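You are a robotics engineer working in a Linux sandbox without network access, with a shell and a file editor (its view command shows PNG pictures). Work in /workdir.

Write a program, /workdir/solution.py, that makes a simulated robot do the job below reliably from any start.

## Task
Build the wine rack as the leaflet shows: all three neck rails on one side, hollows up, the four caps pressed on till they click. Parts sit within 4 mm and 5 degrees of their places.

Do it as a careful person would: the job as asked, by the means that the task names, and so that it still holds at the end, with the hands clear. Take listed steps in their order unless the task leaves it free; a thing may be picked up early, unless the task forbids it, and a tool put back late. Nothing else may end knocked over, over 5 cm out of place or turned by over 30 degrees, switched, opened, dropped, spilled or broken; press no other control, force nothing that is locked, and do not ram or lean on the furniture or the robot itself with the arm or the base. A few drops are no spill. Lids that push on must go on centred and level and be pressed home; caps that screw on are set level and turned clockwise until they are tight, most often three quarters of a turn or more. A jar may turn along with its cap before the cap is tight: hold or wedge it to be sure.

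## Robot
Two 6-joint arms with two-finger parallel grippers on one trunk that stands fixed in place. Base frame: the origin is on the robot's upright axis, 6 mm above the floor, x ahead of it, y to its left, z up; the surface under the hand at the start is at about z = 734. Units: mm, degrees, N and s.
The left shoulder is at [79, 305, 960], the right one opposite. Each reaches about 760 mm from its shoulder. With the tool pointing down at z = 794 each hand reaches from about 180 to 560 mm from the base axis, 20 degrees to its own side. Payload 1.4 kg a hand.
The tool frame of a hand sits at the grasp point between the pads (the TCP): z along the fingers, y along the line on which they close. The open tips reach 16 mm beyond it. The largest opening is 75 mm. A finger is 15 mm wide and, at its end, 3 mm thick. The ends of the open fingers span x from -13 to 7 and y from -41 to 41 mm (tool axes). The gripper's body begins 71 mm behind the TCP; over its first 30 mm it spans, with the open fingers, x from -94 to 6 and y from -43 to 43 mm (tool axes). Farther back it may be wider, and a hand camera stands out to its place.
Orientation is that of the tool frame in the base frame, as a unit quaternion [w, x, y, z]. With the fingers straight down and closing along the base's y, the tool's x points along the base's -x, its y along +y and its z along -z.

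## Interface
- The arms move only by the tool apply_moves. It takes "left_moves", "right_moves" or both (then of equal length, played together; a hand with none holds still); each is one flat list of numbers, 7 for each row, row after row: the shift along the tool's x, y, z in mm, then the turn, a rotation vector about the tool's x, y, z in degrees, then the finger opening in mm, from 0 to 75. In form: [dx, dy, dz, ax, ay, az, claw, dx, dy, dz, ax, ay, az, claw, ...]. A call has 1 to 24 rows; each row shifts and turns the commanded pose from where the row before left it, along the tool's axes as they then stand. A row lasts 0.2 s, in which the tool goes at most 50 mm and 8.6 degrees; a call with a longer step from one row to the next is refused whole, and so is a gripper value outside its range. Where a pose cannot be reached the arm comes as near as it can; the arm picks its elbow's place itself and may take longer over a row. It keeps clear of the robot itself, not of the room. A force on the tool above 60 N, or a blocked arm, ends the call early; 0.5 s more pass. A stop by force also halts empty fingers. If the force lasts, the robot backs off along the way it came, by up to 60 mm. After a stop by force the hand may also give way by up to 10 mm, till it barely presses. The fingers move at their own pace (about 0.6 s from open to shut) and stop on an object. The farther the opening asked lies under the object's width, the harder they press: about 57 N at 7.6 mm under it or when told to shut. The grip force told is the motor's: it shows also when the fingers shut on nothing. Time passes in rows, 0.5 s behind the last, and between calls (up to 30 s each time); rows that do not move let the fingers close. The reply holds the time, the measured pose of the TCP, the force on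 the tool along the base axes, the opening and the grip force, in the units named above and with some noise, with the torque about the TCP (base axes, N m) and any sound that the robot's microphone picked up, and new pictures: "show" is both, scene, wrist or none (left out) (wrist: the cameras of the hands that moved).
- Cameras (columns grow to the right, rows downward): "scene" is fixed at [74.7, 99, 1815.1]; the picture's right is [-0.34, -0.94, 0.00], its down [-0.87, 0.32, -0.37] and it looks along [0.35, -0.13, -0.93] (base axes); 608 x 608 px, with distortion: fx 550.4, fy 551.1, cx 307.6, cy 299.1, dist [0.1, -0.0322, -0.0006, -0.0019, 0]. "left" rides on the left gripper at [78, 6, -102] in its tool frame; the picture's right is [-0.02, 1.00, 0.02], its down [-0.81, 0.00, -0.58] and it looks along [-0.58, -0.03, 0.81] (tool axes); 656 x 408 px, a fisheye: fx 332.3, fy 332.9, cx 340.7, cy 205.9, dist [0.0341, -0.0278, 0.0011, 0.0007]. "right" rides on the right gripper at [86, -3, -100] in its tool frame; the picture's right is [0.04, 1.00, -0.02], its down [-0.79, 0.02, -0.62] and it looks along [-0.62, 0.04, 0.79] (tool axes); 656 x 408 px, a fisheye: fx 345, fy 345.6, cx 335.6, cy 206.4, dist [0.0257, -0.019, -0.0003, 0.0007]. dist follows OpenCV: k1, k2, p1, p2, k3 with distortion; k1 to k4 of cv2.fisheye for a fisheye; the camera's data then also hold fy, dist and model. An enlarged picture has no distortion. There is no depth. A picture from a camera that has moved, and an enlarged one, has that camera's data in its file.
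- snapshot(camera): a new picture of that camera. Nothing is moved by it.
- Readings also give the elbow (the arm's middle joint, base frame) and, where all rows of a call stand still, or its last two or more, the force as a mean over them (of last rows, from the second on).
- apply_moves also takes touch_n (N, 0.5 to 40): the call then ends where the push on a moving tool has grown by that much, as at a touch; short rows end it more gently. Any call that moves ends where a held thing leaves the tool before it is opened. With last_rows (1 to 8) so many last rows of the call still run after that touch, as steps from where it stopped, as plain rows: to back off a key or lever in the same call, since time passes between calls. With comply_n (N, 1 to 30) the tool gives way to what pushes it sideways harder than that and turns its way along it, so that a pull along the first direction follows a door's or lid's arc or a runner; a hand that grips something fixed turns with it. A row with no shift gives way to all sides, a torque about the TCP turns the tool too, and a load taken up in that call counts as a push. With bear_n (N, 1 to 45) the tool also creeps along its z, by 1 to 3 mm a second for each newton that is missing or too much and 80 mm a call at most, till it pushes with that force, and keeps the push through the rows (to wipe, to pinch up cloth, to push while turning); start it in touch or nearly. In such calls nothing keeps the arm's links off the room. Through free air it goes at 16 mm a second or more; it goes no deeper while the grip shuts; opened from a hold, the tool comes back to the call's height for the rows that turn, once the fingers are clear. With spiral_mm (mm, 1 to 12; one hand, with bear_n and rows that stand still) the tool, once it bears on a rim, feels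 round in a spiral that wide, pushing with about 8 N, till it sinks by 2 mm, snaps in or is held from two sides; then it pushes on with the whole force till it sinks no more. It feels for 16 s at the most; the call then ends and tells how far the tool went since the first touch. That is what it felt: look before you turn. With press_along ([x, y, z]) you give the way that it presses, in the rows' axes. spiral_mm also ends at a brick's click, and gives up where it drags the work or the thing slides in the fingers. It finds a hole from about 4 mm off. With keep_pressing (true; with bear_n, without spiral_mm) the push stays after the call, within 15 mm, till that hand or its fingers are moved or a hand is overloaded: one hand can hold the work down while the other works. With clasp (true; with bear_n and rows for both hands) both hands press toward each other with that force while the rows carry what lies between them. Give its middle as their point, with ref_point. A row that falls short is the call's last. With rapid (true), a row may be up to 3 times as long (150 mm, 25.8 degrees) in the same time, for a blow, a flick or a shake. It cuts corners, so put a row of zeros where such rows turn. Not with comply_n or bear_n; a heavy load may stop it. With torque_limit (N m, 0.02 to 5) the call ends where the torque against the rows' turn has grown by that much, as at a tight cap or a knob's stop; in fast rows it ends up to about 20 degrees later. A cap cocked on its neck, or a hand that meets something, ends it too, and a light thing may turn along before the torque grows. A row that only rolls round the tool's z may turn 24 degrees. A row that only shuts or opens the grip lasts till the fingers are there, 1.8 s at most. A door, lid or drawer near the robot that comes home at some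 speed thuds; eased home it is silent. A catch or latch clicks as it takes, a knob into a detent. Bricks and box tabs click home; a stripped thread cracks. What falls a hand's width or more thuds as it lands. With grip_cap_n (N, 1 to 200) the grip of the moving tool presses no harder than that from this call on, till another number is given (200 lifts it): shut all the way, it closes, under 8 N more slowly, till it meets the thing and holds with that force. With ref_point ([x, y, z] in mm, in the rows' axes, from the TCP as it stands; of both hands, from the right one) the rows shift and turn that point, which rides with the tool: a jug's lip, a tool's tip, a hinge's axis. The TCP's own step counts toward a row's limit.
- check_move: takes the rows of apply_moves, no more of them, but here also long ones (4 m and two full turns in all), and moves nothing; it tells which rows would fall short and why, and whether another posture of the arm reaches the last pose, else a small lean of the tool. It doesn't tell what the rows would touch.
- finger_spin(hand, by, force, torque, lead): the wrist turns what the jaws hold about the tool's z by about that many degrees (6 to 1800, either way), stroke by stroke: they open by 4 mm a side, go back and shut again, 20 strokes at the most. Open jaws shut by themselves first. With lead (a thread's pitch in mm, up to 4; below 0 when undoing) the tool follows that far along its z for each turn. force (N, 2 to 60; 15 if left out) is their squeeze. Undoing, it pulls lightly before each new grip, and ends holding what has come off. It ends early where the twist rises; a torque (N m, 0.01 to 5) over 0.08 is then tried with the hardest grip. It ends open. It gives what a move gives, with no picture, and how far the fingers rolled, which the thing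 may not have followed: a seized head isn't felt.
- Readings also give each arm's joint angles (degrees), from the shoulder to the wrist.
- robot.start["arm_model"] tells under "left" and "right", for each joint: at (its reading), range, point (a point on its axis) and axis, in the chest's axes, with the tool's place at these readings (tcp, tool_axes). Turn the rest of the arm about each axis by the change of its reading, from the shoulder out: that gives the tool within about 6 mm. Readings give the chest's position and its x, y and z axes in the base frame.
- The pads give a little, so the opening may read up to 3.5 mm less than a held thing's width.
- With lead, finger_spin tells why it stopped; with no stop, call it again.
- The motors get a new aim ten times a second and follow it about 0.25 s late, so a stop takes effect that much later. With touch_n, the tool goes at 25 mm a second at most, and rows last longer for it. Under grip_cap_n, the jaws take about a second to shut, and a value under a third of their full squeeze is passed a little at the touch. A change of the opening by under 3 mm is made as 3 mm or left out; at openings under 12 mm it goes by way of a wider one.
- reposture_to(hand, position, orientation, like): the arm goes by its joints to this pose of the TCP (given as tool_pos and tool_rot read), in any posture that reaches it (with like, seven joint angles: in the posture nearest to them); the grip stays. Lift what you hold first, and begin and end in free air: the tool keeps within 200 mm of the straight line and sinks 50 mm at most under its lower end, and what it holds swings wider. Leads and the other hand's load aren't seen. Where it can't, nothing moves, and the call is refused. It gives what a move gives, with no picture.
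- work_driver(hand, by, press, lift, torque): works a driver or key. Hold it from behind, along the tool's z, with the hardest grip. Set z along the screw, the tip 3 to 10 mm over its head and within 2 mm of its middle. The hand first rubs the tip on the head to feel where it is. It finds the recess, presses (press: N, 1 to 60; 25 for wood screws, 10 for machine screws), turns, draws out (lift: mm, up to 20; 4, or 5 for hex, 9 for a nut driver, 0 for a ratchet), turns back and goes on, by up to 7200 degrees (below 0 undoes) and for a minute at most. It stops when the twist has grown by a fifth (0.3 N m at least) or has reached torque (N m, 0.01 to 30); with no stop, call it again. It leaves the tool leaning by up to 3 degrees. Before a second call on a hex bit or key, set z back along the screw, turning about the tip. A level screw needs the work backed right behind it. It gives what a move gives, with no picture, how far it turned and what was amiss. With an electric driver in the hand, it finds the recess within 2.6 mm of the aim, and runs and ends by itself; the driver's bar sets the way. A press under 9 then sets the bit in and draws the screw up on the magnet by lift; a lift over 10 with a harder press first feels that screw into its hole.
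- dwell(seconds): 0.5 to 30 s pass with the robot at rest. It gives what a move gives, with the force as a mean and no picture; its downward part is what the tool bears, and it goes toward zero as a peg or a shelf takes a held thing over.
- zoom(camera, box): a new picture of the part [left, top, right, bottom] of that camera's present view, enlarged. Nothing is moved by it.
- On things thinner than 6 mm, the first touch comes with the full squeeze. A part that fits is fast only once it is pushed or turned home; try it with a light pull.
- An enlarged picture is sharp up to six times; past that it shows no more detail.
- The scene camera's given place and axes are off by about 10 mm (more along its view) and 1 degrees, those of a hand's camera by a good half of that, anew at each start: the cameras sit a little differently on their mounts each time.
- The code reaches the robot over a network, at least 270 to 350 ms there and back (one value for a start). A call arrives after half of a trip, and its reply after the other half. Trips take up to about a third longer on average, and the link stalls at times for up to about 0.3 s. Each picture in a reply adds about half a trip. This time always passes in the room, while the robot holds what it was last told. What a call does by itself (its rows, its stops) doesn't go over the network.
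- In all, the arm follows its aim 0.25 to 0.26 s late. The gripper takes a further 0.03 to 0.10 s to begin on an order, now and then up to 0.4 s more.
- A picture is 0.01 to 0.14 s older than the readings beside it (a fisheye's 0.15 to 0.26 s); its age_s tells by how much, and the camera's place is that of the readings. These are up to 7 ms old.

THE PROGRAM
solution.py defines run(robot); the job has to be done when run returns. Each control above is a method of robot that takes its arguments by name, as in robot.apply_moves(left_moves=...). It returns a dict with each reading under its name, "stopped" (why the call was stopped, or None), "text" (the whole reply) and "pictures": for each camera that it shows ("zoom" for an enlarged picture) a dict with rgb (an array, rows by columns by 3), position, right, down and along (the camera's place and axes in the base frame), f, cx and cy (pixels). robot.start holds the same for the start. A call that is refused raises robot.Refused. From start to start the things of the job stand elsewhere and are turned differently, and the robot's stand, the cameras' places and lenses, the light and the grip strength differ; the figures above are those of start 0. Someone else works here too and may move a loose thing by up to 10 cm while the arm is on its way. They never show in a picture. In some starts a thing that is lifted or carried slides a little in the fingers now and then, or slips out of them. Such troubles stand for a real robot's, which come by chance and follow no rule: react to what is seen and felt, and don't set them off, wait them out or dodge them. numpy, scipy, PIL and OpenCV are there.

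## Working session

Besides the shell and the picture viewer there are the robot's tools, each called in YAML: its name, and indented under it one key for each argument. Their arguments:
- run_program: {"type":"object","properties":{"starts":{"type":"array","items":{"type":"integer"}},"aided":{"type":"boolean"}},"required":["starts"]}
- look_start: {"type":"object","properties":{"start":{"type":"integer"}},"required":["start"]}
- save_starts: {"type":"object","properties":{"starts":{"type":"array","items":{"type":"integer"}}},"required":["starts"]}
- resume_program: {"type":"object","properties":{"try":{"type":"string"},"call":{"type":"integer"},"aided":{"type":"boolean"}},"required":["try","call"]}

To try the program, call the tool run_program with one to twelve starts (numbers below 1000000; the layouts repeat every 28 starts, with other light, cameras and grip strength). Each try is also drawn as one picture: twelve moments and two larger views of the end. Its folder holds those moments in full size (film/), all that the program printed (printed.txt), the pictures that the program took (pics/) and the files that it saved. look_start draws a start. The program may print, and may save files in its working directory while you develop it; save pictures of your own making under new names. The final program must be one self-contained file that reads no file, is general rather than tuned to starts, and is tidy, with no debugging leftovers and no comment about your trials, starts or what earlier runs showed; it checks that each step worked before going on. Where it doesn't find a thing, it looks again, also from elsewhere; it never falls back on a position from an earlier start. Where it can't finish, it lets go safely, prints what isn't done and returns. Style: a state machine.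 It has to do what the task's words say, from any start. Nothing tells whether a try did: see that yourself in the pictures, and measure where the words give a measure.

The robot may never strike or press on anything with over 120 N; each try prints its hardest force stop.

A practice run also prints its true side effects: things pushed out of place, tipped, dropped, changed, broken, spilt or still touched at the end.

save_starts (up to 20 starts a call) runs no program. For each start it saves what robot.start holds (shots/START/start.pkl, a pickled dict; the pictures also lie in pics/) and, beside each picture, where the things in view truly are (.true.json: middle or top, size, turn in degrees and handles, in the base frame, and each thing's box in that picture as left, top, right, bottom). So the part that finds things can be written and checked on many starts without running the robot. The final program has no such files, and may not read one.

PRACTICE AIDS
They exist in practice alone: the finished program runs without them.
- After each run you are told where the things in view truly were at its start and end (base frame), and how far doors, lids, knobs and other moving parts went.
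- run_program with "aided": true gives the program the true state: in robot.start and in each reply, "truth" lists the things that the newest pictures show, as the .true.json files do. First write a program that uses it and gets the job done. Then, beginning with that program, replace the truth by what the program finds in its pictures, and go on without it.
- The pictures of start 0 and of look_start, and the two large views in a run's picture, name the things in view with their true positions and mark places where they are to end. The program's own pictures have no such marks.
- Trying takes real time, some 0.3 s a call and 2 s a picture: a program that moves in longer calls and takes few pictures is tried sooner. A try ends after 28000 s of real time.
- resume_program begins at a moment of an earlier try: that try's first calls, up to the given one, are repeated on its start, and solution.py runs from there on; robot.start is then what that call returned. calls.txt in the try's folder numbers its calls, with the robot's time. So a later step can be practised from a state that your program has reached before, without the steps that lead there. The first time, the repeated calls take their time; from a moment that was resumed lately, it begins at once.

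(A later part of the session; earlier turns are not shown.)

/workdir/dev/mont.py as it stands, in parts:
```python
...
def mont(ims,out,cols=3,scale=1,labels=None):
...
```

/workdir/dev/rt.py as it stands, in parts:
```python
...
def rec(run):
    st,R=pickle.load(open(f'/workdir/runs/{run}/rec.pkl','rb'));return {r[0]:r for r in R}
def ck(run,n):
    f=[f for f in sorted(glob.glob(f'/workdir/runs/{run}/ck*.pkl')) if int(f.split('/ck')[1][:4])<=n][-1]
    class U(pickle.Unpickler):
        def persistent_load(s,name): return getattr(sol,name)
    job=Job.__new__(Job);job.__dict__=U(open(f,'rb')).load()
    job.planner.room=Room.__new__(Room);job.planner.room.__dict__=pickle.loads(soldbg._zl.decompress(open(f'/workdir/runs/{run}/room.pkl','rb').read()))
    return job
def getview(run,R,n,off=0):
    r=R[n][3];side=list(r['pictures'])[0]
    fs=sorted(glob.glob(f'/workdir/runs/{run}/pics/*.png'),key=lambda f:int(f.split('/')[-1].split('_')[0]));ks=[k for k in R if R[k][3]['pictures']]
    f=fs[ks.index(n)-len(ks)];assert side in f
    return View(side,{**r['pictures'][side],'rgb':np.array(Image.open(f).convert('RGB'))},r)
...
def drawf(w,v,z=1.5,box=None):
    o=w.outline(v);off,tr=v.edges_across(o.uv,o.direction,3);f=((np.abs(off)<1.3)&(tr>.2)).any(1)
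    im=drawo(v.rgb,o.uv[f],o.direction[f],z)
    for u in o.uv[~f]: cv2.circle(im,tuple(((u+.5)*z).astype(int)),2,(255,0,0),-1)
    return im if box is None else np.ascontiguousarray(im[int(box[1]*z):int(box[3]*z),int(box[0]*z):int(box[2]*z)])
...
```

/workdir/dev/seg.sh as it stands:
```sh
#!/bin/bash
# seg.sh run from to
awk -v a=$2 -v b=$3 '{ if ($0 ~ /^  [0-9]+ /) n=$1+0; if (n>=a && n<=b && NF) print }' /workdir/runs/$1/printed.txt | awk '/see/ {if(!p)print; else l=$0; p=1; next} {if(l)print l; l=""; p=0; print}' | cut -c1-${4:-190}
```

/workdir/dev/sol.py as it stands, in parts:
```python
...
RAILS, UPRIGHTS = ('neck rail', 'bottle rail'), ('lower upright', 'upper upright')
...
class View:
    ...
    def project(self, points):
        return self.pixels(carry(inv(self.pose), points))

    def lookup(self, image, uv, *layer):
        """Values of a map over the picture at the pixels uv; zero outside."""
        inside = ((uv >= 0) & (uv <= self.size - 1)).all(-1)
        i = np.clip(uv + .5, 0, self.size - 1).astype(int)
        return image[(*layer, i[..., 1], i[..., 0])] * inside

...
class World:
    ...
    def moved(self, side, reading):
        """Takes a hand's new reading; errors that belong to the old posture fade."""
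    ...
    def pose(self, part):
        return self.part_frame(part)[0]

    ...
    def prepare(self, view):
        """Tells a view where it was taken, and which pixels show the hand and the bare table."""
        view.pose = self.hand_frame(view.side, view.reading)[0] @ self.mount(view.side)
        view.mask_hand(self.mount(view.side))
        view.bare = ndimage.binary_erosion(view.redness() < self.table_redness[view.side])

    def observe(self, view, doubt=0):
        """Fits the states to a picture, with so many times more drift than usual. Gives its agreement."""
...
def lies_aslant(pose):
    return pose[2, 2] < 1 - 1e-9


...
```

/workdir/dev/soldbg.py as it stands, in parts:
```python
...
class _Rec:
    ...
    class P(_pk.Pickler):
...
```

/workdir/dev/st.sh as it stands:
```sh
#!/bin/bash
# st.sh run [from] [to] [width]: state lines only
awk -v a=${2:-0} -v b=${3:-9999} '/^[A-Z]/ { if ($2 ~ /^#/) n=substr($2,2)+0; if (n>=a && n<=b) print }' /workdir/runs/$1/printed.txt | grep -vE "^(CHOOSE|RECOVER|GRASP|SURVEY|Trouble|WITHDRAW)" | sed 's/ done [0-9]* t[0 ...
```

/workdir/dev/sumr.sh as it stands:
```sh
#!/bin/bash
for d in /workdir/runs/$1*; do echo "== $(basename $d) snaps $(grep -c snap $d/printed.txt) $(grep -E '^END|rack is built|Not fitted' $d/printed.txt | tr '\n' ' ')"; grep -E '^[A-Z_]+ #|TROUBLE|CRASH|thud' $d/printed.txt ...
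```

run_program:
  starts: [222,223,224,225,226,227,228,229,230,231]

```text
start 222: the program ran to its end; ended at 356 s after 117 calls; force stops 0; side effects: none; picture: runs/040_start222/film.png
truly, at the start (base frame, mm): wine rack base middle [427.0, 146.0, 771.0], turned -72.0 degrees; neck rail middle [164.0, 364.0, 749.0], turned -79.0 degrees; bottle rail middle [229.0, 434.0, 749.0], turned 106.0 degrees; rack upright middle [445.0, -96.0, 808.0], turned -95.0 degrees; rack upright middle [473.0, -133.0, 808.0], turned -143.0 degrees; rack upright middle [506.0, -218.0, 808.0], turned 81.0 degrees; rack upright middle [538.0, -244.0, 808.0], turned 39.0 degrees; neck rail middle [332.0, 475.0, 749.0], turned 102.0 degrees; bottle rail middle [388.0, 473.0, 749.0], turned -74.0 degrees; rack upright middle [500.0, -43.0, 808.0], turned 88.0 degrees; rack upright middle [521.0, -85.0, 808.0], turned -42.0 degrees; rack upright middle [546.0, -170.0, 808.0], turned -176.0 degrees; rack upright middle [589.0, -227.0, 808.0], turned -129.0 degrees; neck rail middle [278.0, 457.0, 749.0], turned -74.0 degrees; bottle rail middle [456.0, 560.0, 749.0], turned -69.0 degrees; side tie middle [256.0, -88.0, 737.0], turned -76.0 degrees
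truly, at the end (base frame, mm): wine rack base middle [362.0, 145.0, 771.0], turned -75.0 degrees; neck rail middle [149.0, 376.0, 742.0], turned -80.0 degrees; bottle rail middle [229.0, 434.0, 749.0], turned 106.0 degrees; rack upright middle [445.0, -96.0, 808.0], turned -95.0 degrees; rack upright middle [473.0, -133.0, 808.0], turned -143.0 degrees; rack upright middle [506.0, -218.0, 808.0], turned 81.0 degrees; rack upright middle [538.0, -244.0, 808.0], turned 39.0 degrees; neck rail middle [332.0, 475.0, 749.0], turned 102.0 degrees; bottle rail middle [388.0, 473.0, 749.0], turned -74.0 degrees; rack upright middle [500.0, -43.0, 808.0], turned 88.0 degrees; rack upright middle [521.0, -85.0, 808.0], turned -42.0 degrees; rack upright middle [546.0, -170.0, 808.0], turned -176.0 degrees; rack upright middle [589.0, -227.0, 808.0], turned -129.0 degrees; neck rail middle [278.0, 457.0, 749.0], turned -74.0 degrees; bottle rail middle [456.0, 560.0, 749.0], turned -69.0 degrees; side tie middle [256.0, -88.0, 737.0], turned -76.0 degrees

start 223: the program ran to its end; ended at 1784 s after 756 calls; force stops 0; side effects: none; picture: runs/040_start223/film.png
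truly, at the start (base frame, mm): wine rack base middle [450.0, 179.0, 785.0], turned -62.0 degrees; neck rail middle [263.0, 466.0, 765.0], turned -76.0 degrees; bottle rail middle [426.0, 466.0, 765.0], turned -91.0 degrees; rack upright middle [456.0, -41.0, 817.0], turned -105.0 degrees; rack upright middle [466.0, -88.0, 817.0], turned -62.0 degrees; rack upright middle [485.0, -122.0, 817.0], turned -123.0 degrees; rack upright middle [500.0, -174.0, 817.0], turned -24.0 degrees; neck rail middle [226.0, 374.0, 765.0], turned 96.0 degrees; bottle rail middle [382.0, 498.0, 765.0], turned -87.0 degrees; rack upright middle [522.0, 0.0, 817.0], turned 168.0 degrees; rack upright middle [518.0, -45.0, 817.0], turned 126.0 degrees; rack upright middle [566.0, -91.0, 817.0], turned -77.0 degrees; rack upright middle [559.0, -182.0, 817.0], turned 110.0 degrees; neck rail middle [322.0, 489.0, 765.0], turned 104.0 degrees; bottle rail middle [525.0, 514.0, 765.0], turned -71.0 degrees; side tie middle [262.0, -29.0, 755.0], turned 95.0 degrees
truly, at the end (base frame, mm): wine rack base middle [359.0, 154.0, 785.0], turned -62.0 degrees; neck rail middle [426.0, 190.0, 881.0], turned 118.0 degrees; bottle rail middle [292.0, 117.0, 980.0], turned 118.0 degrees; rack upright middle [376.0, 284.0, 859.0], turned -56.0 degrees; rack upright middle [342.0, 24.0, 859.0], turned -56.0 degrees; rack upright middle [241.0, 212.0, 859.0], turned -85.0 degrees; rack upright middle [476.0, 96.0, 859.0], turned 8.0 degrees; neck rail middle [426.0, 190.0, 782.0], turned 118.0 degrees; bottle rail middle [292.0, 118.0, 881.0], turned 118.0 degrees; rack upright middle [375.0, 284.0, 958.0], turned -165.0 degrees; rack upright middle [241.0, 212.0, 958.0], turned 179.0 degrees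; rack upright middle [476.0, 96.0, 958.0], turned -55.0 degrees; rack upright middle [342.0, 24.0, 958.0], turned 135.0 degrees; neck rail middle [425.0, 190.0, 980.0], turned -62.0 degrees; bottle rail middle [292.0, 118.0, 782.0], turned 118.0 degrees; side tie middle [308.0, 248.0, 1002.0], turned -152.0 degrees

start 224: the program ran to its end; ended at 2028 s after 790 calls; force stops 0; side effects: none; picture: runs/040_start224/film.png
truly, at the start (base frame, mm): wine rack base middle [449.0, -85.0, 769.0], turned 171.0 degrees; neck rail middle [327.0, 251.0, 750.0], turned 79.0 degrees; bottle rail middle [525.0, 303.0, 750.0], turned -109.0 degrees; rack upright middle [361.0, -239.0, 801.0], turned -77.0 degrees; rack upright middle [336.0, -273.0, 801.0], turned -86.0 degrees; rack upright middle [312.0, -302.0, 801.0], turned 180.0 degrees; rack upright middle [288.0, -358.0, 801.0], turned 76.0 degrees; neck rail middle [419.0, 295.0, 750.0], turned -114.0 degrees; bottle rail middle [455.0, 265.0, 750.0], turned 66.0 degrees; rack upright middle [400.0, -264.0, 801.0], turned 81.0 degrees; rack upright middle [379.0, -312.0, 801.0], turned 131.0 degrees; rack upright middle [367.0, -349.0, 801.0], turned 162.0 degrees; rack upright middle [348.0, -384.0, 801.0], turned 164.0 degrees; neck rail middle [561.0, 239.0, 750.0], turned 76.0 degrees; bottle rail middle [595.0, 126.0, 750.0], turned -105.0 degrees; side tie middle [201.0, -264.0, 739.0], turned -105.0 degrees
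truly, at the end (base frame, mm): wine rack base middle [375.0, -16.0, 769.0], turned 136.0 degrees; neck rail middle [427.0, 37.0, 766.0], turned 136.0 degrees; bottle rail middle [322.0, -71.0, 864.0], turned 136.0 degrees; rack upright middle [398.0, -144.0, 843.0], turned -92.0 degrees; rack upright middle [247.0, 3.0, 843.0], turned 152.0 degrees; neck rail middle [427.0, 38.0, 962.0], turned 136.0 degrees; bottle rail middle [322.0, -70.0, 766.0], turned -44.0 degrees; rack upright middle [351.0, 111.0, 940.0], turned 136.0 degrees; rack upright middle [398.0, -143.0, 940.0], turned 99.0 degrees; rack upright middle [247.0, 2.0, 940.0], turned -124.0 degrees; rack upright middle [502.0, -36.0, 940.0], turned -145.0 degrees; neck rail middle [427.0, 37.0, 864.0], turned -44.0 degrees; bottle rail middle [322.0, -70.0, 962.0], turned 136.0 degrees; side tie middle [450.0, -90.0, 983.0], turned -134.0 degrees; side tie middle [299.0, 57.0, 983.0], turned -134.0 degrees; end cap middle [247.0, 2.0, 1000.0], turned 135.0 degrees

start 225: the program ran to its end; ended at 1915 s after 764 calls; force stops 0; side effects: none; picture: runs/040_start225/film.png
truly, at the start (base frame, mm): wine rack base middle [611.0, 2.0, 783.0], turned -168.0 degrees; neck rail middle [216.0, 456.0, 763.0], turned -80.0 degrees; bottle rail middle [544.0, 390.0, 763.0], turned -85.0 degrees; rack upright middle [353.0, -178.0, 816.0], turned 172.0 degrees; rack upright middle [363.0, -260.0, 816.0], turned -17.0 degrees; rack upright middle [391.0, -280.0, 816.0], turned -90.0 degrees; rack upright middle [401.0, -338.0, 816.0], turned 118.0 degrees; neck rail middle [421.0, 199.0, 763.0], turned -18.0 degrees; bottle rail middle [369.0, 379.0, 763.0], turned -91.0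 degrees; rack upright middle [410.0, -192.0, 816.0], turned -103.0 degrees; rack upright middle [438.0, -214.0, 816.0], turned 86.0 degrees; rack upright middle [437.0, -280.0, 816.0], turned 152.0 degrees; rack upright middle [457.0, -314.0, 816.0], turned -26.0 degrees; neck rail middle [458.0, 357.0, 763.0], turned 96.0 degrees; bottle rail middle [499.0, 387.0, 763.0], turned -82.0 degrees; side tie middle [220.0, -184.0, 752.0], turned 88.0 degrees
truly, at the end (base frame, mm): wine rack base middle [364.0, 36.0, 783.0], turned 144.0 degrees; neck rail middle [319.0, -28.0, 780.0], turned 144.0 degrees; rack upright middle [230.0, 36.0, 859.0], turned 31.0 degrees; rack upright middle [407.0, -91.0, 859.0], turned 157.0 degrees; neck rail middle [318.0, -27.0, 983.0], turned -36.0 degrees; bottle rail middle [409.0, 99.0, 983.0], turned 144.0 degrees; rack upright middle [498.0, 35.0, 960.0], turned -67.0 degrees; rack upright middle [407.0, -91.0, 960.0], turned 94.0 degrees; rack upright middle [321.0, 162.0, 960.0], turned -141.0 degrees; rack upright middle [230.0, 36.0, 960.0], turned 35.0 degrees; neck rail middle [319.0, -27.0, 881.0], turned 144.0 degrees; bottle rail middle [410.0, 99.0, 780.0], turned 144.0 degrees; side tie middle [275.0, 99.0, 1005.0], turned 54.0 degrees; side tie middle [452.0, -28.0, 1005.0], turned -126.0 degrees; end cap middle [230.0, 36.0, 1022.0], turned -101.0 degrees; end cap middle [498.0, 35.0, 1022.0], turned 50.0 degrees

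start 226: the program ran to its end; ended at 247 s after 75 calls; force stops 0; side effects: none; picture: runs/040_start226/film.png
truly, at the start (base frame, mm): wine rack base middle [447.0, 75.0, 784.0], turned 176.0 degrees; neck rail middle [523.0, 392.0, 763.0], turned -101.0 degrees; bottle rail middle [398.0, 377.0, 763.0], turned 73.0 degrees; rack upright middle [387.0, -149.0, 817.0], turned -114.0 degrees; rack upright middle [401.0, -186.0, 817.0], turned -117.0 degrees; rack upright middle [390.0, -233.0, 817.0], turned 42.0 degrees; rack upright middle [348.0, -294.0, 817.0], turned 21.0 degrees; neck rail middle [346.0, 482.0, 763.0], turned 88.0 degrees; bottle rail middle [468.0, 407.0, 763.0], turned -98.0 degrees; rack upright middle [459.0, -148.0, 817.0], turned -19.0 degrees; rack upright middle [429.0, -212.0, 817.0], turned -39.0 degrees; rack upright middle [436.0, -247.0, 817.0], turned 77.0 degrees; rack upright middle [410.0, -299.0, 817.0], turned 140.0 degrees; neck rail middle [579.0, 366.0, 763.0], turned -102.0 degrees; bottle rail middle [612.0, 322.0, 763.0], turned -103.0 degrees; side tie middle [264.0, -216.0, 752.0], turned -99.0 degrees
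truly, at the end (base frame, mm): wine rack base middle [447.0, 75.0, 784.0], turned 176.0 degrees; neck rail middle [523.0, 392.0, 763.0], turned -101.0 degrees; bottle rail middle [398.0, 377.0, 763.0], turned 73.0 degrees; rack upright middle [387.0, -149.0, 817.0], turned -114.0 degrees; rack upright middle [401.0, -186.0, 817.0], turned -117.0 degrees; rack upright middle [390.0, -233.0, 817.0], turned 42.0 degrees; rack upright middle [348.0, -294.0, 817.0], turned 21.0 degrees; neck rail middle [346.0, 482.0, 763.0], turned 88.0 degrees; bottle rail middle [468.0, 407.0, 763.0], turned -98.0 degrees; rack upright middle [459.0, -148.0, 817.0], turned -19.0 degrees; rack upright middle [429.0, -212.0, 817.0], turned -39.0 degrees; rack upright middle [436.0, -247.0, 817.0], turned 77.0 degrees; rack upright middle [410.0, -299.0, 817.0], turned 140.0 degrees; neck rail middle [579.0, 366.0, 763.0], turned -102.0 degrees; bottle rail middle [612.0, 322.0, 763.0], turned -103.0 degrees; side tie middle [264.0, -216.0, 752.0], turned -99.0 degrees

start 227: the program ran to its end; ended at 1933 s after 769 calls; force stops 0; side effects: none; picture: runs/040_start227/film.png
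truly, at the start (base frame, mm): wine rack base middle [399.0, 99.0, 769.0], turned 86.0 degrees; neck rail middle [540.0, 396.0, 749.0], turned -86.0 degrees; bottle rail middle [318.0, 395.0, 749.0], turned -95.0 degrees; rack upright middle [449.0, -105.0, 801.0], turned 99.0 degrees; rack upright middle [469.0, -206.0, 801.0], turned -171.0 degrees; rack upright middle [495.0, -248.0, 801.0], turned -61.0 degrees; rack upright middle [511.0, -285.0, 801.0], turned 78.0 degrees; neck rail middle [440.0, 461.0, 749.0], turned -91.0 degrees; bottle rail middle [495.0, 453.0, 749.0], turned -86.0 degrees; rack upright middle [506.0, -103.0, 801.0], turned -146.0 degrees; rack upright middle [524.0, -185.0, 801.0], turned -80.0 degrees; rack upright middle [552.0, -230.0, 801.0], turned 167.0 degrees; rack upright middle [568.0, -263.0, 801.0], turned -142.0 degrees; neck rail middle [367.0, 398.0, 749.0], turned -95.0 degrees; bottle rail middle [231.0, 416.0, 749.0], turned -88.0 degrees; side tie middle [335.0, -190.0, 738.0], turned 25.0 degrees
truly, at the end (base frame, mm): wine rack base middle [324.0, 63.0, 769.0], turned 86.0 degrees; neck rail middle [400.0, 58.0, 766.0], turned 86.0 degrees; bottle rail middle [248.0, 68.0, 766.0], turned 86.0 degrees; rack upright middle [255.0, 175.0, 843.0], turned 137.0 degrees; rack upright middle [393.0, -49.0, 843.0], turned -159.0 degrees; rack upright middle [241.0, -39.0, 843.0], turned -8.0 degrees; rack upright middle [408.0, 164.0, 843.0], turned 110.0 degrees; neck rail middle [401.0, 58.0, 964.0], turned 86.0 degrees; bottle rail middle [248.0, 68.0, 964.0], turned 86.0 degrees; rack upright middle [393.0, -49.0, 942.0], turned -147.0 degrees; rack upright middle [241.0, -39.0, 942.0], turned -37.0 degrees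; rack upright middle [408.0, 164.0, 942.0], turned -157.0 degrees; rack upright middle [256.0, 174.0, 942.0], turned -81.0 degrees; neck rail middle [401.0, 58.0, 865.0], turned 86.0 degrees; bottle rail middle [248.0, 68.0, 865.0], turned 86.0 degrees; side tie middle [317.0, -44.0, 986.0], turned -4.0 degrees

start 228: the program ran to its end; ended at 2073 s after 808 calls; force stops 0; side effects: none; picture: runs/040_start228/film.png
truly, at the start (base frame, mm): wine rack base middle [421.0, 178.0, 773.0], turned -4.0 degrees; neck rail middle [314.0, 458.0, 751.0], turned -101.0 degrees; bottle rail middle [510.0, 455.0, 751.0], turned -102.0 degrees; rack upright middle [473.0, -35.0, 807.0], turned -32.0 degrees; rack upright middle [480.0, -77.0, 807.0], turned 158.0 degrees; rack upright middle [448.0, -135.0, 807.0], turned -48.0 degrees; rack upright middle [439.0, -214.0, 807.0], turned 141.0 degrees; neck rail middle [392.0, 481.0, 751.0], turned -103.0 degrees; bottle rail middle [577.0, 446.0, 751.0], turned -90.0 degrees; rack upright middle [546.0, -61.0, 807.0], turned -101.0 degrees; rack upright middle [541.0, -98.0, 807.0], turned -37.0 degrees; rack upright middle [511.0, -187.0, 807.0], turned 108.0 degrees; rack upright middle [508.0, -243.0, 807.0], turned 8.0 degrees; neck rail middle [461.0, 441.0, 751.0], turned -100.0 degrees; bottle rail middle [656.0, 555.0, 751.0], turned 81.0 degrees; side tie middle [357.0, 25.0, 740.0], turned -177.0 degrees
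truly, at the end (base frame, mm): wine rack base middle [393.0, 124.0, 773.0], turned 16.0 degrees; neck rail middle [415.0, 46.0, 770.0], turned -164.0 degrees; bottle rail middle [370.0, 202.0, 770.0], turned -164.0 degrees; rack upright middle [479.0, 234.0, 852.0], turned 9.0 degrees; rack upright middle [524.0, 78.0, 852.0], turned 154.0 degrees; rack upright middle [261.0, 171.0, 852.0], turned -2.0 degrees; rack upright middle [306.0, 15.0, 852.0], turned -176.0 degrees; neck rail middle [415.0, 47.0, 980.0], turned -164.0 degrees; bottle rail middle [370.0, 202.0, 980.0], turned -164.0 degrees; rack upright middle [478.0, 234.0, 957.0], turned -87.0 degrees; rack upright middle [524.0, 79.0, 957.0], turned -22.0 degrees; rack upright middle [261.0, 171.0, 957.0], turned 161.0 degrees; rack upright middle [306.0, 14.0, 957.0], turned 45.0 degrees; neck rail middle [415.0, 47.0, 875.0], turned -164.0 degrees; bottle rail middle [370.0, 202.0, 875.0], turned 16.0 degrees; side tie middle [284.0, 93.0, 1004.0], turned -74.0 degrees

start 229: the program ran to its end; ended at 1892 s after 756 calls; force stops 0; side effects: none; picture: runs/040_start229/film.png
truly, at the start (base frame, mm): wine rack base middle [404.0, 93.0, 789.0], turned -97.0 degrees; neck rail middle [555.0, 404.0, 767.0], turned -108.0 degrees; bottle rail middle [423.0, 389.0, 767.0], turned -99.0 degrees; rack upright middle [439.0, -90.0, 824.0], turned 7.0 degrees; rack upright middle [427.0, -170.0, 824.0], turned -41.0 degrees; rack upright middle [431.0, -207.0, 824.0], turned -179.0 degrees; rack upright middle [434.0, -278.0, 824.0], turned 165.0 degrees; neck rail middle [487.0, 404.0, 767.0], turned -103.0 degrees; bottle rail middle [310.0, 458.0, 767.0], turned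 -88.0 degrees; rack upright middle [479.0, -107.0, 824.0], turned 122.0 degrees; rack upright middle [505.0, -185.0, 824.0], turned -144.0 degrees; rack upright middle [506.0, -223.0, 824.0], turned -121.0 degrees; rack upright middle [492.0, -298.0, 824.0], turned -135.0 degrees; neck rail middle [377.0, 447.0, 767.0], turned -97.0 degrees; bottle rail middle [238.0, 416.0, 767.0], turned -91.0 degrees; side tie middle [200.0, -206.0, 755.0], turned 88.0 degrees
truly, at the end (base frame, mm): wine rack base middle [373.0, 82.0, 789.0], turned -74.0 degrees; neck rail middle [454.0, 104.0, 1005.0], turned 106.0 degrees; bottle rail middle [292.0, 60.0, 785.0], turned 106.0 degrees; rack upright middle [422.0, 218.0, 871.0], turned 38.0 degrees; rack upright middle [260.0, 173.0, 871.0], turned 13.0 degrees; rack upright middle [486.0, -9.0, 871.0], turned 143.0 degrees; rack upright middle [323.0, -54.0, 871.0], turned -163.0 degrees; neck rail middle [454.0, 105.0, 785.0], turned 106.0 degrees; bottle rail middle [292.0, 60.0, 1005.0], turned 105.0 degrees; rack upright middle [485.0, -9.0, 980.0], turned 127.0 degrees; rack upright middle [422.0, 218.0, 980.0], turned -80.0 degrees; rack upright middle [260.0, 174.0, 980.0], turned -57.0 degrees; rack upright middle [323.0, -54.0, 980.0], turned -88.0 degrees; neck rail middle [454.0, 105.0, 895.0], turned 105.0 degrees; bottle rail middle [292.0, 60.0, 895.0], turned 106.0 degrees; side tie middle [404.0, -31.0, 1029.0], turned 16.0 degrees

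start 230: the program ran to its end; ended at 1973 s after 786 calls; force stops 0; side effects: none; picture: runs/040_start230/film.png
truly, at the start (base frame, mm): wine rack base middle [470.0, -3.0, 780.0], turned -11.0 degrees; neck rail middle [570.0, 337.0, 761.0], turned -89.0 degrees; bottle rail middle [301.0, 263.0, 761.0], turned 87.0 degrees; rack upright middle [490.0, -220.0, 811.0], turned 133.0 degrees; rack upright middle [491.0, -267.0, 811.0], turned 29.0 degrees; rack upright middle [528.0, -345.0, 811.0], turned -147.0 degrees; rack upright middle [553.0, -364.0, 811.0], turned 168.0 degrees; neck rail middle [413.0, 353.0, 761.0], turned -89.0 degrees; bottle rail middle [356.0, 315.0, 761.0], turned 85.0 degrees; rack upright middle [541.0, -217.0, 811.0], turned 27.0 degrees; rack upright middle [551.0, -276.0, 811.0], turned 105.0 degrees; rack upright middle [561.0, -320.0, 811.0], turned 25.0 degrees; rack upright middle [606.0, -332.0, 811.0], turned -167.0 degrees; neck rail middle [626.0, 315.0, 761.0], turned 87.0 degrees; bottle rail middle [499.0, 330.0, 761.0], turned -97.0 degrees; side tie middle [276.0, -207.0, 750.0], turned -100.0 degrees
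truly, at the end (base frame, mm): wine rack base middle [395.0, -2.0, 780.0], turned -32.0 degrees; neck rail middle [433.0, 61.0, 873.0], turned 148.0 degrees; bottle rail middle [356.0, -65.0, 777.0], turned 148.0 degrees; rack upright middle [444.0, -119.0, 852.0], turned 158.0 degrees; rack upright middle [268.0, -11.0, 852.0], turned 76.0 degrees; rack upright middle [345.0, 115.0, 852.0], turned -138.0 degrees; neck rail middle [434.0, 61.0, 969.0], turned 148.0 degrees; bottle rail middle [356.0, -65.0, 873.0], turned -32.0 degrees; rack upright middle [522.0, 7.0, 948.0], turned 46.0 degrees; rack upright middle [444.0, -119.0, 948.0], turned 137.0 degrees; rack upright middle [267.0, -11.0, 948.0], turned 76.0 degrees; rack upright middle [345.0, 115.0, 948.0], turned -111.0 degrees; neck rail middle [433.0, 61.0, 777.0], turned 148.0 degrees; bottle rail middle [355.0, -65.0, 969.0], turned 148.0 degrees; side tie middle [306.0, 52.0, 991.0], turned -122.0 degrees; side tie middle [482.0, -56.0, 991.0], turned 58.0 degrees

start 231: the program ran to its end; ended at 1988 s after 810 calls; force stops 0; side effects: none; picture: runs/040_start231/film.png
truly, at the start (base frame, mm): wine rack base middle [518.0, -16.0, 779.0], turned -99.0 degrees; neck rail middle [606.0, 265.0, 757.0], turned 85.0 degrees; bottle rail middle [406.0, 261.0, 757.0], turned 87.0 degrees; rack upright middle [459.0, -223.0, 813.0], turned 126.0 degrees; rack upright middle [441.0, -258.0, 813.0], turned 168.0 degrees; rack upright middle [414.0, -312.0, 813.0], turned -86.0 degrees; rack upright middle [405.0, -362.0, 813.0], turned -148.0 degrees; neck rail middle [488.0, 323.0, 757.0], turned -105.0 degrees; bottle rail middle [663.0, 257.0, 757.0], turned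 -91.0 degrees; rack upright middle [515.0, -246.0, 813.0], turned -110.0 degrees; rack upright middle [484.0, -272.0, 813.0], turned -23.0 degrees; rack upright middle [452.0, -351.0, 813.0], turned 42.0 degrees; rack upright middle [432.0, -385.0, 813.0], turned 132.0 degrees; neck rail middle [528.0, 285.0, 757.0], turned 70.0 degrees; bottle rail middle [724.0, 115.0, 757.0], turned -124.0 degrees; side tie middle [294.0, -155.0, 746.0], turned -106.0 degrees
truly, at the end (base frame, mm): wine rack base middle [429.0, -8.0, 779.0], turned -66.0 degrees; neck rail middle [504.0, 25.0, 986.0], turned -66.0 degrees; bottle rail middle [355.0, -40.0, 986.0], turned 114.0 degrees; rack upright middle [401.0, -144.0, 858.0], turned 125.0 degrees; rack upright middle [549.0, -79.0, 858.0], turned 132.0 degrees; rack upright middle [310.0, 63.0, 858.0], turned -33.0 degrees; rack upright middle [458.0, 129.0, 858.0], turned -72.0 degrees; neck rail middle [504.0, 25.0, 881.0], turned 114.0 degrees; bottle rail middle [356.0, -40.0, 776.0], turned -66.0 degrees; rack upright middle [310.0, 63.0, 963.0], turned -55.0 degrees; rack upright middle [549.0, -79.0, 963.0], turned -7.0 degrees; rack upright middle [401.0, -144.0, 963.0], turned 58.0 degrees; rack upright middle [458.0, 128.0, 963.0], turned -168.0 degrees; neck rail middle [504.0, 25.0, 776.0], turned -66.0 degrees; bottle rail middle [355.0, -40.0, 881.0], turned -66.0 degrees; side tie middle [384.0, 96.0, 1009.0], turned -156.0 degrees
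```

```bash
cd /workdir/dev; bash sumr.sh 040 150 6; bash st.sh 040_start222 0 2000 170 | head -20;  bash st.sh 040_start226 0 2000 170 | head
```

```text
== 040_start222 snaps 0 Not fitted: 3 x neck rail, 3 x bottle rail, 4 x lower upright, 4 x upper upright, 2 x side tie, 4 x cap END t517 cpu85 
CARRY #79 done 0 t414 
TROUBLE stopped in row 11 (left hand): the held thing left the tool; the commanded pose is now the measured one ['carry', 'travel', 'follow', 'send']
CHOOSE #83 done 0 t437 
SEARCH #83 done 0 t437 
CHOOSE #89 done 0 t463 
TROUBLE no part can be brought to its place ['choose']
== 040_start223 snaps 4 The rack is built. END t2469 cpu171 
== 040_start224 snaps 4 The rack is built. END t2701 cpu262 
CARRY #197 done 1 t689 
TROUBLE stopped in row 16 (left hand): the held thing left the tool; the commanded pose is now the measured one ['carry', 'travel', 'follow', 'send']
CHOOSE #201 done 1 t696 
SEARCH #201 done 1 t696 
CHOOSE #206 done 1 t703 
SEARCH #206 done 1 t703 
== 040_start225 snaps 4 The rack is built. END t2697 cpu214 
CHOOSE #43 done 0 t408 
SEARCH #43 done 0 t408 
CARRY #538 done 13 t1754 
TROUBLE stopped in row 6 (left hand): the held thing left the tool; the commanded pose is now the measured one ['carry', 'travel', 'follow', 'send']
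CHOOSE #542 done 13 t1761 
SEARCH #542 done 13 t1761 
== 040_start226 snaps 0 Not fitted: 3 x neck rail, 3 x bottle rail, 4 x lower upright, 4 x upper upright, 2 x side tie, 4 x cap END t406 cpu60 
CHOOSE #37 done 0 t313 
SEARCH #37 done 0 t313 
CHOOSE #44 done 0 t352 
TROUBLE no part can be brought to its place ['choose']
CHOOSE #52 done 0 t370 
TROUBLE no part can be brought to its place ['choose']
== 040_start227 snaps 4 The rack is built. END t2583 cpu184 
SLIDE_BASE #38 done 0 t323 
TROUBLE the base is not where it was ['slide_base']
CHOOSE #44 done 0 t357 
FIND_RACK #44 done 0 t357 
== 040_start228 snaps 4 The rack is built. END t2685 cpu217 
== 040_start229 snaps 4 The rack is built. END t2589 cpu181 
== 040_start230 snaps 3 Not fitted: 1 x cap END t2500 cpu178 
GRASP #77 done 0 t452 
TROUBLE the fingers missed the cap ['grasp']
CHOOSE #97 done 0 t474 
SEARCH #97 done 0 t474 
RAKE #227 done 3 t760 
TROUBLE SVD did not converge ['rake', 'straddle', 'steer', 'miss', 'untwist', 'scipy.spatial.transform._rotation.Rotation.from_matrix', 'svd', '_raise
== 040_start231 snaps 4 The rack is built. END t2733 cpu198 
WITHDRAW #157 done 0 t652 
TROUBLE a pose is out of reach ['withdraw', 'move', 'reading_at']
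SET_DOWN #208 done 1 t749 
TROUBLE a pose is out of reach ['set_down', 'move', 'reading_at']
CARRY #211 done 1 t755 
TROUBLE a pose is out of reach ['carry', 'travel', 'way']
PLAN #37 
SLIDE_BASE #37 
REACH #66 left neck rail cost 33 tilt 8 lean 40 at [-106.3 -5.5 27.9] from [164.4 362.8 731.3] to spot [540.9 160.1 731.3]
CARRY #79 
TROUBLE stopped in row 11 (left hand): the held thing left the tool; the commanded pose is now the measured one ['carry', 'travel', 'follow', 'send']
SEARCH #83 
TROUBLE no part can be brought to its place ['choose']
CHECK #91 
TROUBLE no part can be brought to its place ['choose']
CHECK #95 
TROUBLE no part can be brought to its place ['choose']
CHECK #99 
TROUBLE no part can be brought to its place ['choose']
CHECK #104 
TROUBLE no part can be brought to its place ['choose']
CHECK #108 
TROUBLE no part can be brought to its place ['choose']
CHECK #112 
TROUBLE no part can be brought to its place ['choose']
FINISH #116 
SEARCH #37 
TROUBLE no part can be brought to its place ['choose']
CHECK #46 
TROUBLE no part can be brought to its place ['choose']
CHECK #54 
TROUBLE no part can be brought to its place ['choose']
CHECK #59 
TROUBLE there is no place to look from ['check', 'overlook', 'lookout']
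TROUBLE no part can be brought to its place ['choose']
CHECK #63 
```

```bash
cd /workdir/dev; bash seg.sh 040_start222 66 83 170 | head -40; cat t67.py; python t67.py 040_start222 72 79 86 88
```

```text
  66 r17 gap28.4 F[1.1 -1.9 1.9] 
CHOOSE #66 done 0 t386 
REACH #66 done 0 t390 left neck rail cost 33 tilt 8 lean 40 at [-106.3 -5.5 27.9] from [164.4 362.8 731.3] to spot [540.9 160.1 731.3]
  67 l4 gap39.2 F[0.4 0.0 -0.5] grip[-14.3 -118.5 -198.9 46.8 -34.2 83.7] 
  68 l13 gap39.2 F[4.9 -1.4 -1.0] grip[8.9 -77.3 -167.8 38.2 -4.1 29.9] 
  69 l13 gap39.2 F[-0.6 0.7 -0.1] grip[1.2 16.3 -51.5 0.0 0.2 -0.1] 
  70 l2 gap39.2 F[-1.2 0.7 0.4] grip[1.2 16.4 -51.5 0.0 0.2 -0.0] 
    see base(386,0.96)[-0.6 0.8 -1.7 0.2 0.0 -0.1] neck rail(452,0.94)[-0.4 0.3 -1.3 0.2 0.1 -0.1] low: s1.0700
GRASP #70 done 0 t399 
  71 l4 gap39.2 F[-0.1 -0.9 1.4] grip[0.4 12.3 -36.3 0.1 0.2 -0.4] 
  72 l2 gap39.2 F[-0.2 -0.7 1.4] grip[0.5 12.3 -36.3 0.1 0.2 -0.3] 
    see base(388,0.97)[0.8 -1.0 0.2 -0.1 0.0 0.2] neck rail(432,0.97)[0.6 -0.3 0.0 -0.1 -0.0 0.2] low: s1.0700
  73 l3 gap39.2 F[-0.1 -0.4 2.0] grip[-0.6 9.5 -29.9 -0.3 0.2 0.4] 
  74 l4 gap39.2 F[-0.2 -0.7 1.3] grip[-0.6 5.8 -16.3 0.0 0.1 0.1] 
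  75 l4 gap39.2 F[-0.1 -0.0 2.1] grip[-0.7 2.7 -4.4 -0.0 -0.3 -0.3] 
  76 l3 gap39.6 F[-0.1 -0.6 2.5] grip[-0.3 -0.0 0.2 0.1 0.0 -0.2] 
  77 l4 gap23.4 F[0.3 0.5 5.7] grip[0.3 9.3 -0.1 -2.3 0.0 1.1] 
  78 l4 gap23.4 F[2.2 0.2 -3.5] goal[-357.3 -252.2 9.0 7.6 55.5 153.7] 
  79 l2 gap23.4 F[1.7 0.3 -3.1] goal[-357.3 -252.2 9.0 7.6 55.5 153.7] 
    see base(436,0.99)[-0.3 1.1 0.4 -0.0 0.0 -0.3] neck rail(276,0.96)[0.7 -0.6 0.1 0.1 -1.5 -0.4] low: s1.0700
CARRY #79 done 0 t414 
  80 l19 gap0.0 F[-1.9 -0.2 0.8] goal[-376.3 -181.8 68.5 9.0 55.4 153.1] stopped in row 11 (left hand): the held thing left the tool; the commanded pose is now the measur
TROUBLE stopped in row 11 (left hand): the held thing left the tool; the commanded pose is now the measured one ['carry', 'travel', 'follow', 'send']
Trouble: stopped in row 11 (left hand): the held thing left the tool; the commanded pose is now the measured one.
RECOVER #80 done 0 t435 
  81 l3 gap0.0 F[-1.8 -0.6 0.5] goal[-375.6 -181.5 68.1 8.9 55.2 153.0] 
  82 r3 gap28.4 F[0.7 -1.1 1.4] 
  83 l4 gap40.0 F[1.3 -0.2 -0.6] goal[-376.0 -182.3 68.0 8.8 55.4 153.1] 
CHOOSE #83 done 0 t437 
SEARCH #83 done 0 t437 
from rt import *
import sys
run=sys.argv[1];R=rec(run);ims=[];ns=[int(a) for a in sys.argv[2:]]
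for n in ns:
    w=ck(run,n).world;v=getview(run,R,n);w.readings[v.side]=v.reading;w.prepare(v);ims.append(drawf(w,v,640/v.size[0]))
mont(ims,'/workdir/v/a.png',2,1,ns)Traceback (most recent call last):
  File "/workdir/dev/t67.py", line 5, in <module>
    w=ck(run,n).world;v=getview(run,R,n);w.readings[v.side]=v.reading;w.prepare(v);ims.append(drawf(w,v,640/v.size[0]))
                        ~~~~~~~^^^^^^^^^
  File "/workdir/dev/rt.py", line 16, in getview
    r=R[n][3];side=list(r['pictures'])[0]
                   ~~~~~~~~~~~~~~~~~~~^^^
IndexError: list index out of range
```

View /workdir/runs/040_start222/film.png

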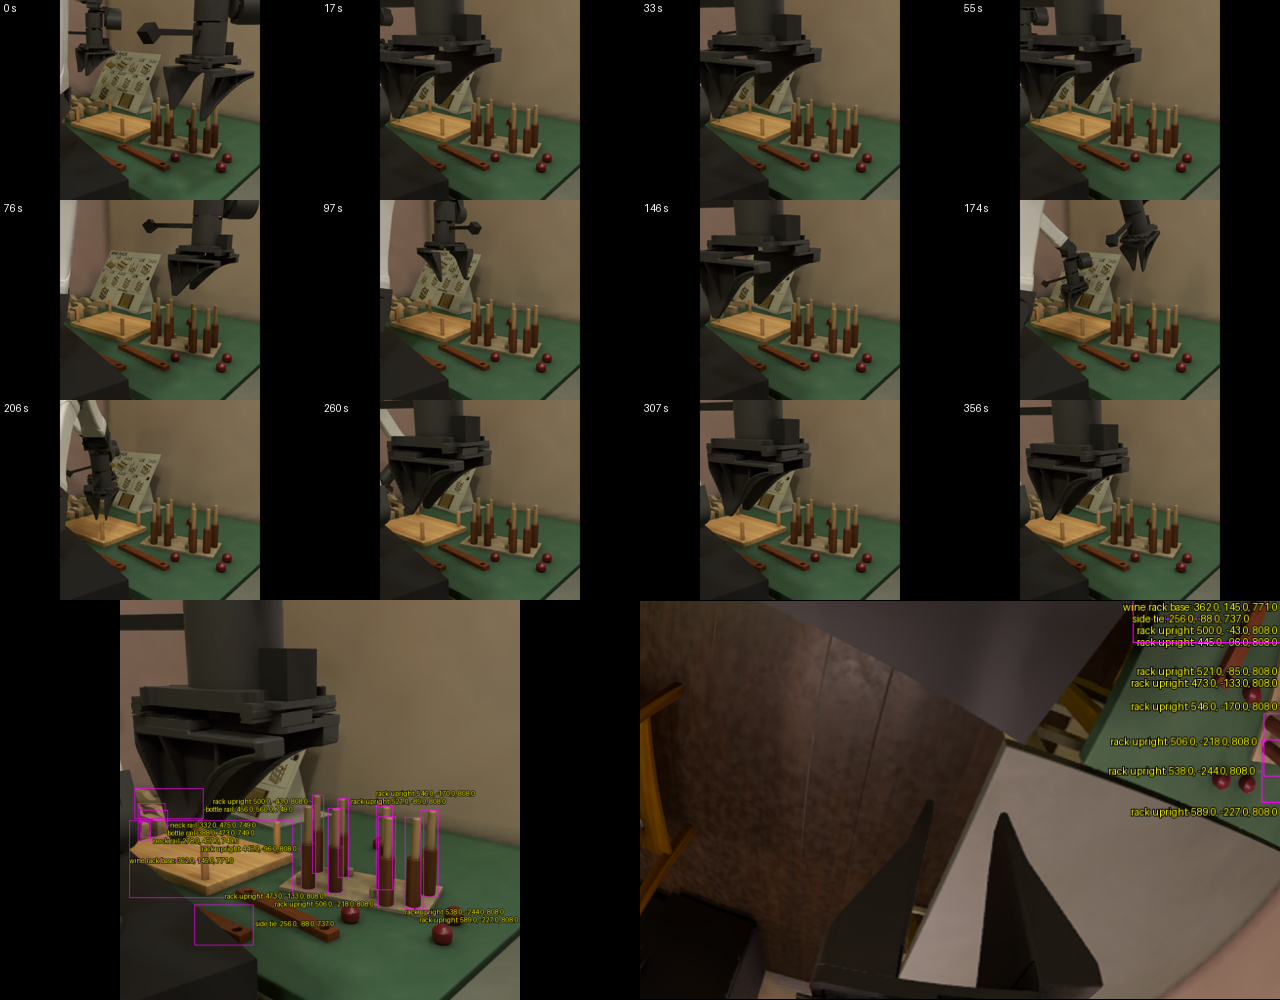

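```bash
cd /workdir/dev
cat > t76.py <<'EOF'
# list loose parts at checkpoints
from rt import *
import sys
run=sys.argv[1]
for n in sys.argv[2:]:
    j=ck(run,int(n));w=j.world
    print(n,'table %.1f scale %.3f'%(w.table,w.scale),'; '.join(f"{i} {p.kind} {w.pose(p)[:2,3].round().astype(int)} {np.degrees(np.arctan2(*w.pose(p)[1::-1,0])):.0f}{' ASL' if lies_aslant(p.anchor) else ''}" for i,p in enumerate(w.parts) if p.holder=='table' and p.kind not in UPRIGHTS))
EOF
python t76.py 040_start226 37 44; python t76.py 040_start230 37 76 110 227;  bash st.sh 040_start230 0 260 170 | grep -v -E '^(CARRY|SET_DOWN|RELEASE|INSERT)' | head -24; bash st.sh 040_start230 700 2600 170 | grep -v -E '^(CARRY|SET_DOWN|RELEASE|INSERT)' | head
```

```text
37 table 746.1 scale 0.985 0 base [447  75] -4; 1 neck rail [346 482] 88; 2 bottle rail [398 377] 73; 3 bottle rail [468 407] 82; 4 neck rail [524 392] 79; 5 neck rail [580 366] 78; 6 bottle rail [612 322] 77; 14 side tie [ 326 -148] 85; 15 side tie [ 265 -216] 81; 16 cap [693  22] 0; 17 cap [ 296 -327] 18; 18 cap [ 582 -216] -1; 19 cap [445 -91] -4
44 table 746.7 scale 0.985 0 base [447  75] -4; 1 neck rail [346 482] 88; 2 bottle rail [398 377] 73; 3 bottle rail [468 407] 82; 4 neck rail [524 392] 79; 5 neck rail [579 366] 78; 6 bottle rail [612 322] 77; 14 side tie [ 326 -148] 85; 15 side tie [ 265 -216] 81; 16 cap [693  22] 0; 17 cap [ 296 -327] 18; 18 cap [ 582 -216] -1; 19 cap [445 -91] -4; 20 fallen upper upright [ 442 -136] -128
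PLAN #38 
SLIDE_BASE #38 
REACH #70 right cap cost 20 tilt 49 lean -12 at [-7.8 -3.5 19.2] from [716.6 -56.1 745.9] to spot [576.5 -462.0 745.9]
TROUBLE the fingers missed the cap ['grasp']
SEARCH #97 
PLAN #102 
REACH #102 left bottle rail cost 4 tilt 5 lean 0 at [4.4 -0.0 21.1] from [301.6 264.0 745.8] to seat [356.5 -64.9 762.5]
REACH #136 left neck rail cost 12 tilt 10 lean 16 at [4.6 0.9 21.5] from [627.1 315.4 745.6] to spot [508.8 90.6 745.6]
REACH #160 left neck rail cost 3 tilt 5 lean 0 at [4.4 -0.0 21.1] from [507.6 90.0 745.8] to seat [434.5 60.8 762.4]
REACH #183 right lower upright cost 2 tilt 30 lean 0 at [-2.6 4.4 85.6] from [528.7 -345.7 753.7] to seat [522.8 6.3 793.9]
REACH #218 right cap cost 487 tilt 19 lean -50 at [16.4 -11.0 21.6] from [731.9 -52.4 746.0] to spot [687.3 -46.8 746.0]
RAKE #227 
TROUBLE SVD did not converge ['rake', 'straddle', 'steer', 'miss', 'untwist', 'scipy.spatial.transform._rotation.Rotation.from_matrix', 'svd', '_raise_linalgerror_svd_non
SEARCH #238 
TROUBLE a pose was out of reach ['search', 'relax', 'send']
SEARCH #246 
PLAN #254 
REACH #254 right cap cost 487 tilt 24 lean -50 at [17.2 -13.5 21.3] from [730.4 -51.5 745.9] to spot [687.5 -37.9 745.9]
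PRESS #706 
REACH #715 right cap cost 2 tilt 20 lean 0 at [-3.8 3.2 19.6] from [317.8 -418.5 746.2] to seat [268.8 -10.5 997.6]
PRESS #737 
TROUBLE no part can be brought to its place ['choose']
CHECK #749 
PLAN #753 
TROUBLE no part can be brought to its place ['choose']
CHECK #755 
PLAN #758 
TROUBLE no part can be brought to its place ['choose']Traceback (most recent call last):
  File "/workdir/dev/t76.py", line 6, in <module>
    j=ck(run,int(n));w=j.world
  File "/workdir/dev/rt.py", line 9, in ck
    f=[f for f in sorted(glob.glob(f'/workdir/runs/{run}/ck*.pkl')) if int(f.split('/ck')[1][:4])<=n][-1]
      ~~~~~~~~~~~~~~~~~~~~~~~~~~~~~~~~~~~~~~~~~~~~~~~~~~~~~~~~~~~~~~~~~~~~~~~~~~~~~~~~~~~~~~~~~~~~~~~^^^^
IndexError: list index out of range
```

```bash
cd /workdir/dev
cat > t77.py <<'EOF'
from rt import *
import sys
run=sys.argv[1];R=rec(run);c=int(sys.argv[2]);P=np.array([float(a) for a in sys.argv[3].split(',')]);ims=[];ns=[]
lo,hi=map(int,sys.argv[4].split('-'));half=int(sys.argv[5]) if len(sys.argv)>5 else 80
for n in R:
    if lo<=n<=hi and R[n][3]['pictures']:
        w=ck(run,c).world;v=getview(run,R,n);w.moved(v.side,v.reading);w.prepare(v)
        uv=v.project(np.r_[P[:2],w.table+P[2]])
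        if not v.lookup(v.open,uv): continue
        w.observe(v);h=half*v.focal[0]/340;z=210/h
        x,y=np.clip(uv-h,0,v.size-2*h);im=drawf(w,v,z,(x,y,x+2*h,y+2*h));ims.append(cv2.resize(im,(420,420)));ns.append(n)
print(ns);mont(ims[:9],'/workdir/v/a.png',3,1,ns[:9])
EOF
python t77.py 040_start226 44 459,-148,50 0-46 90
```

```text
[3, 9, 11, 23, 27, 29, 33]
```

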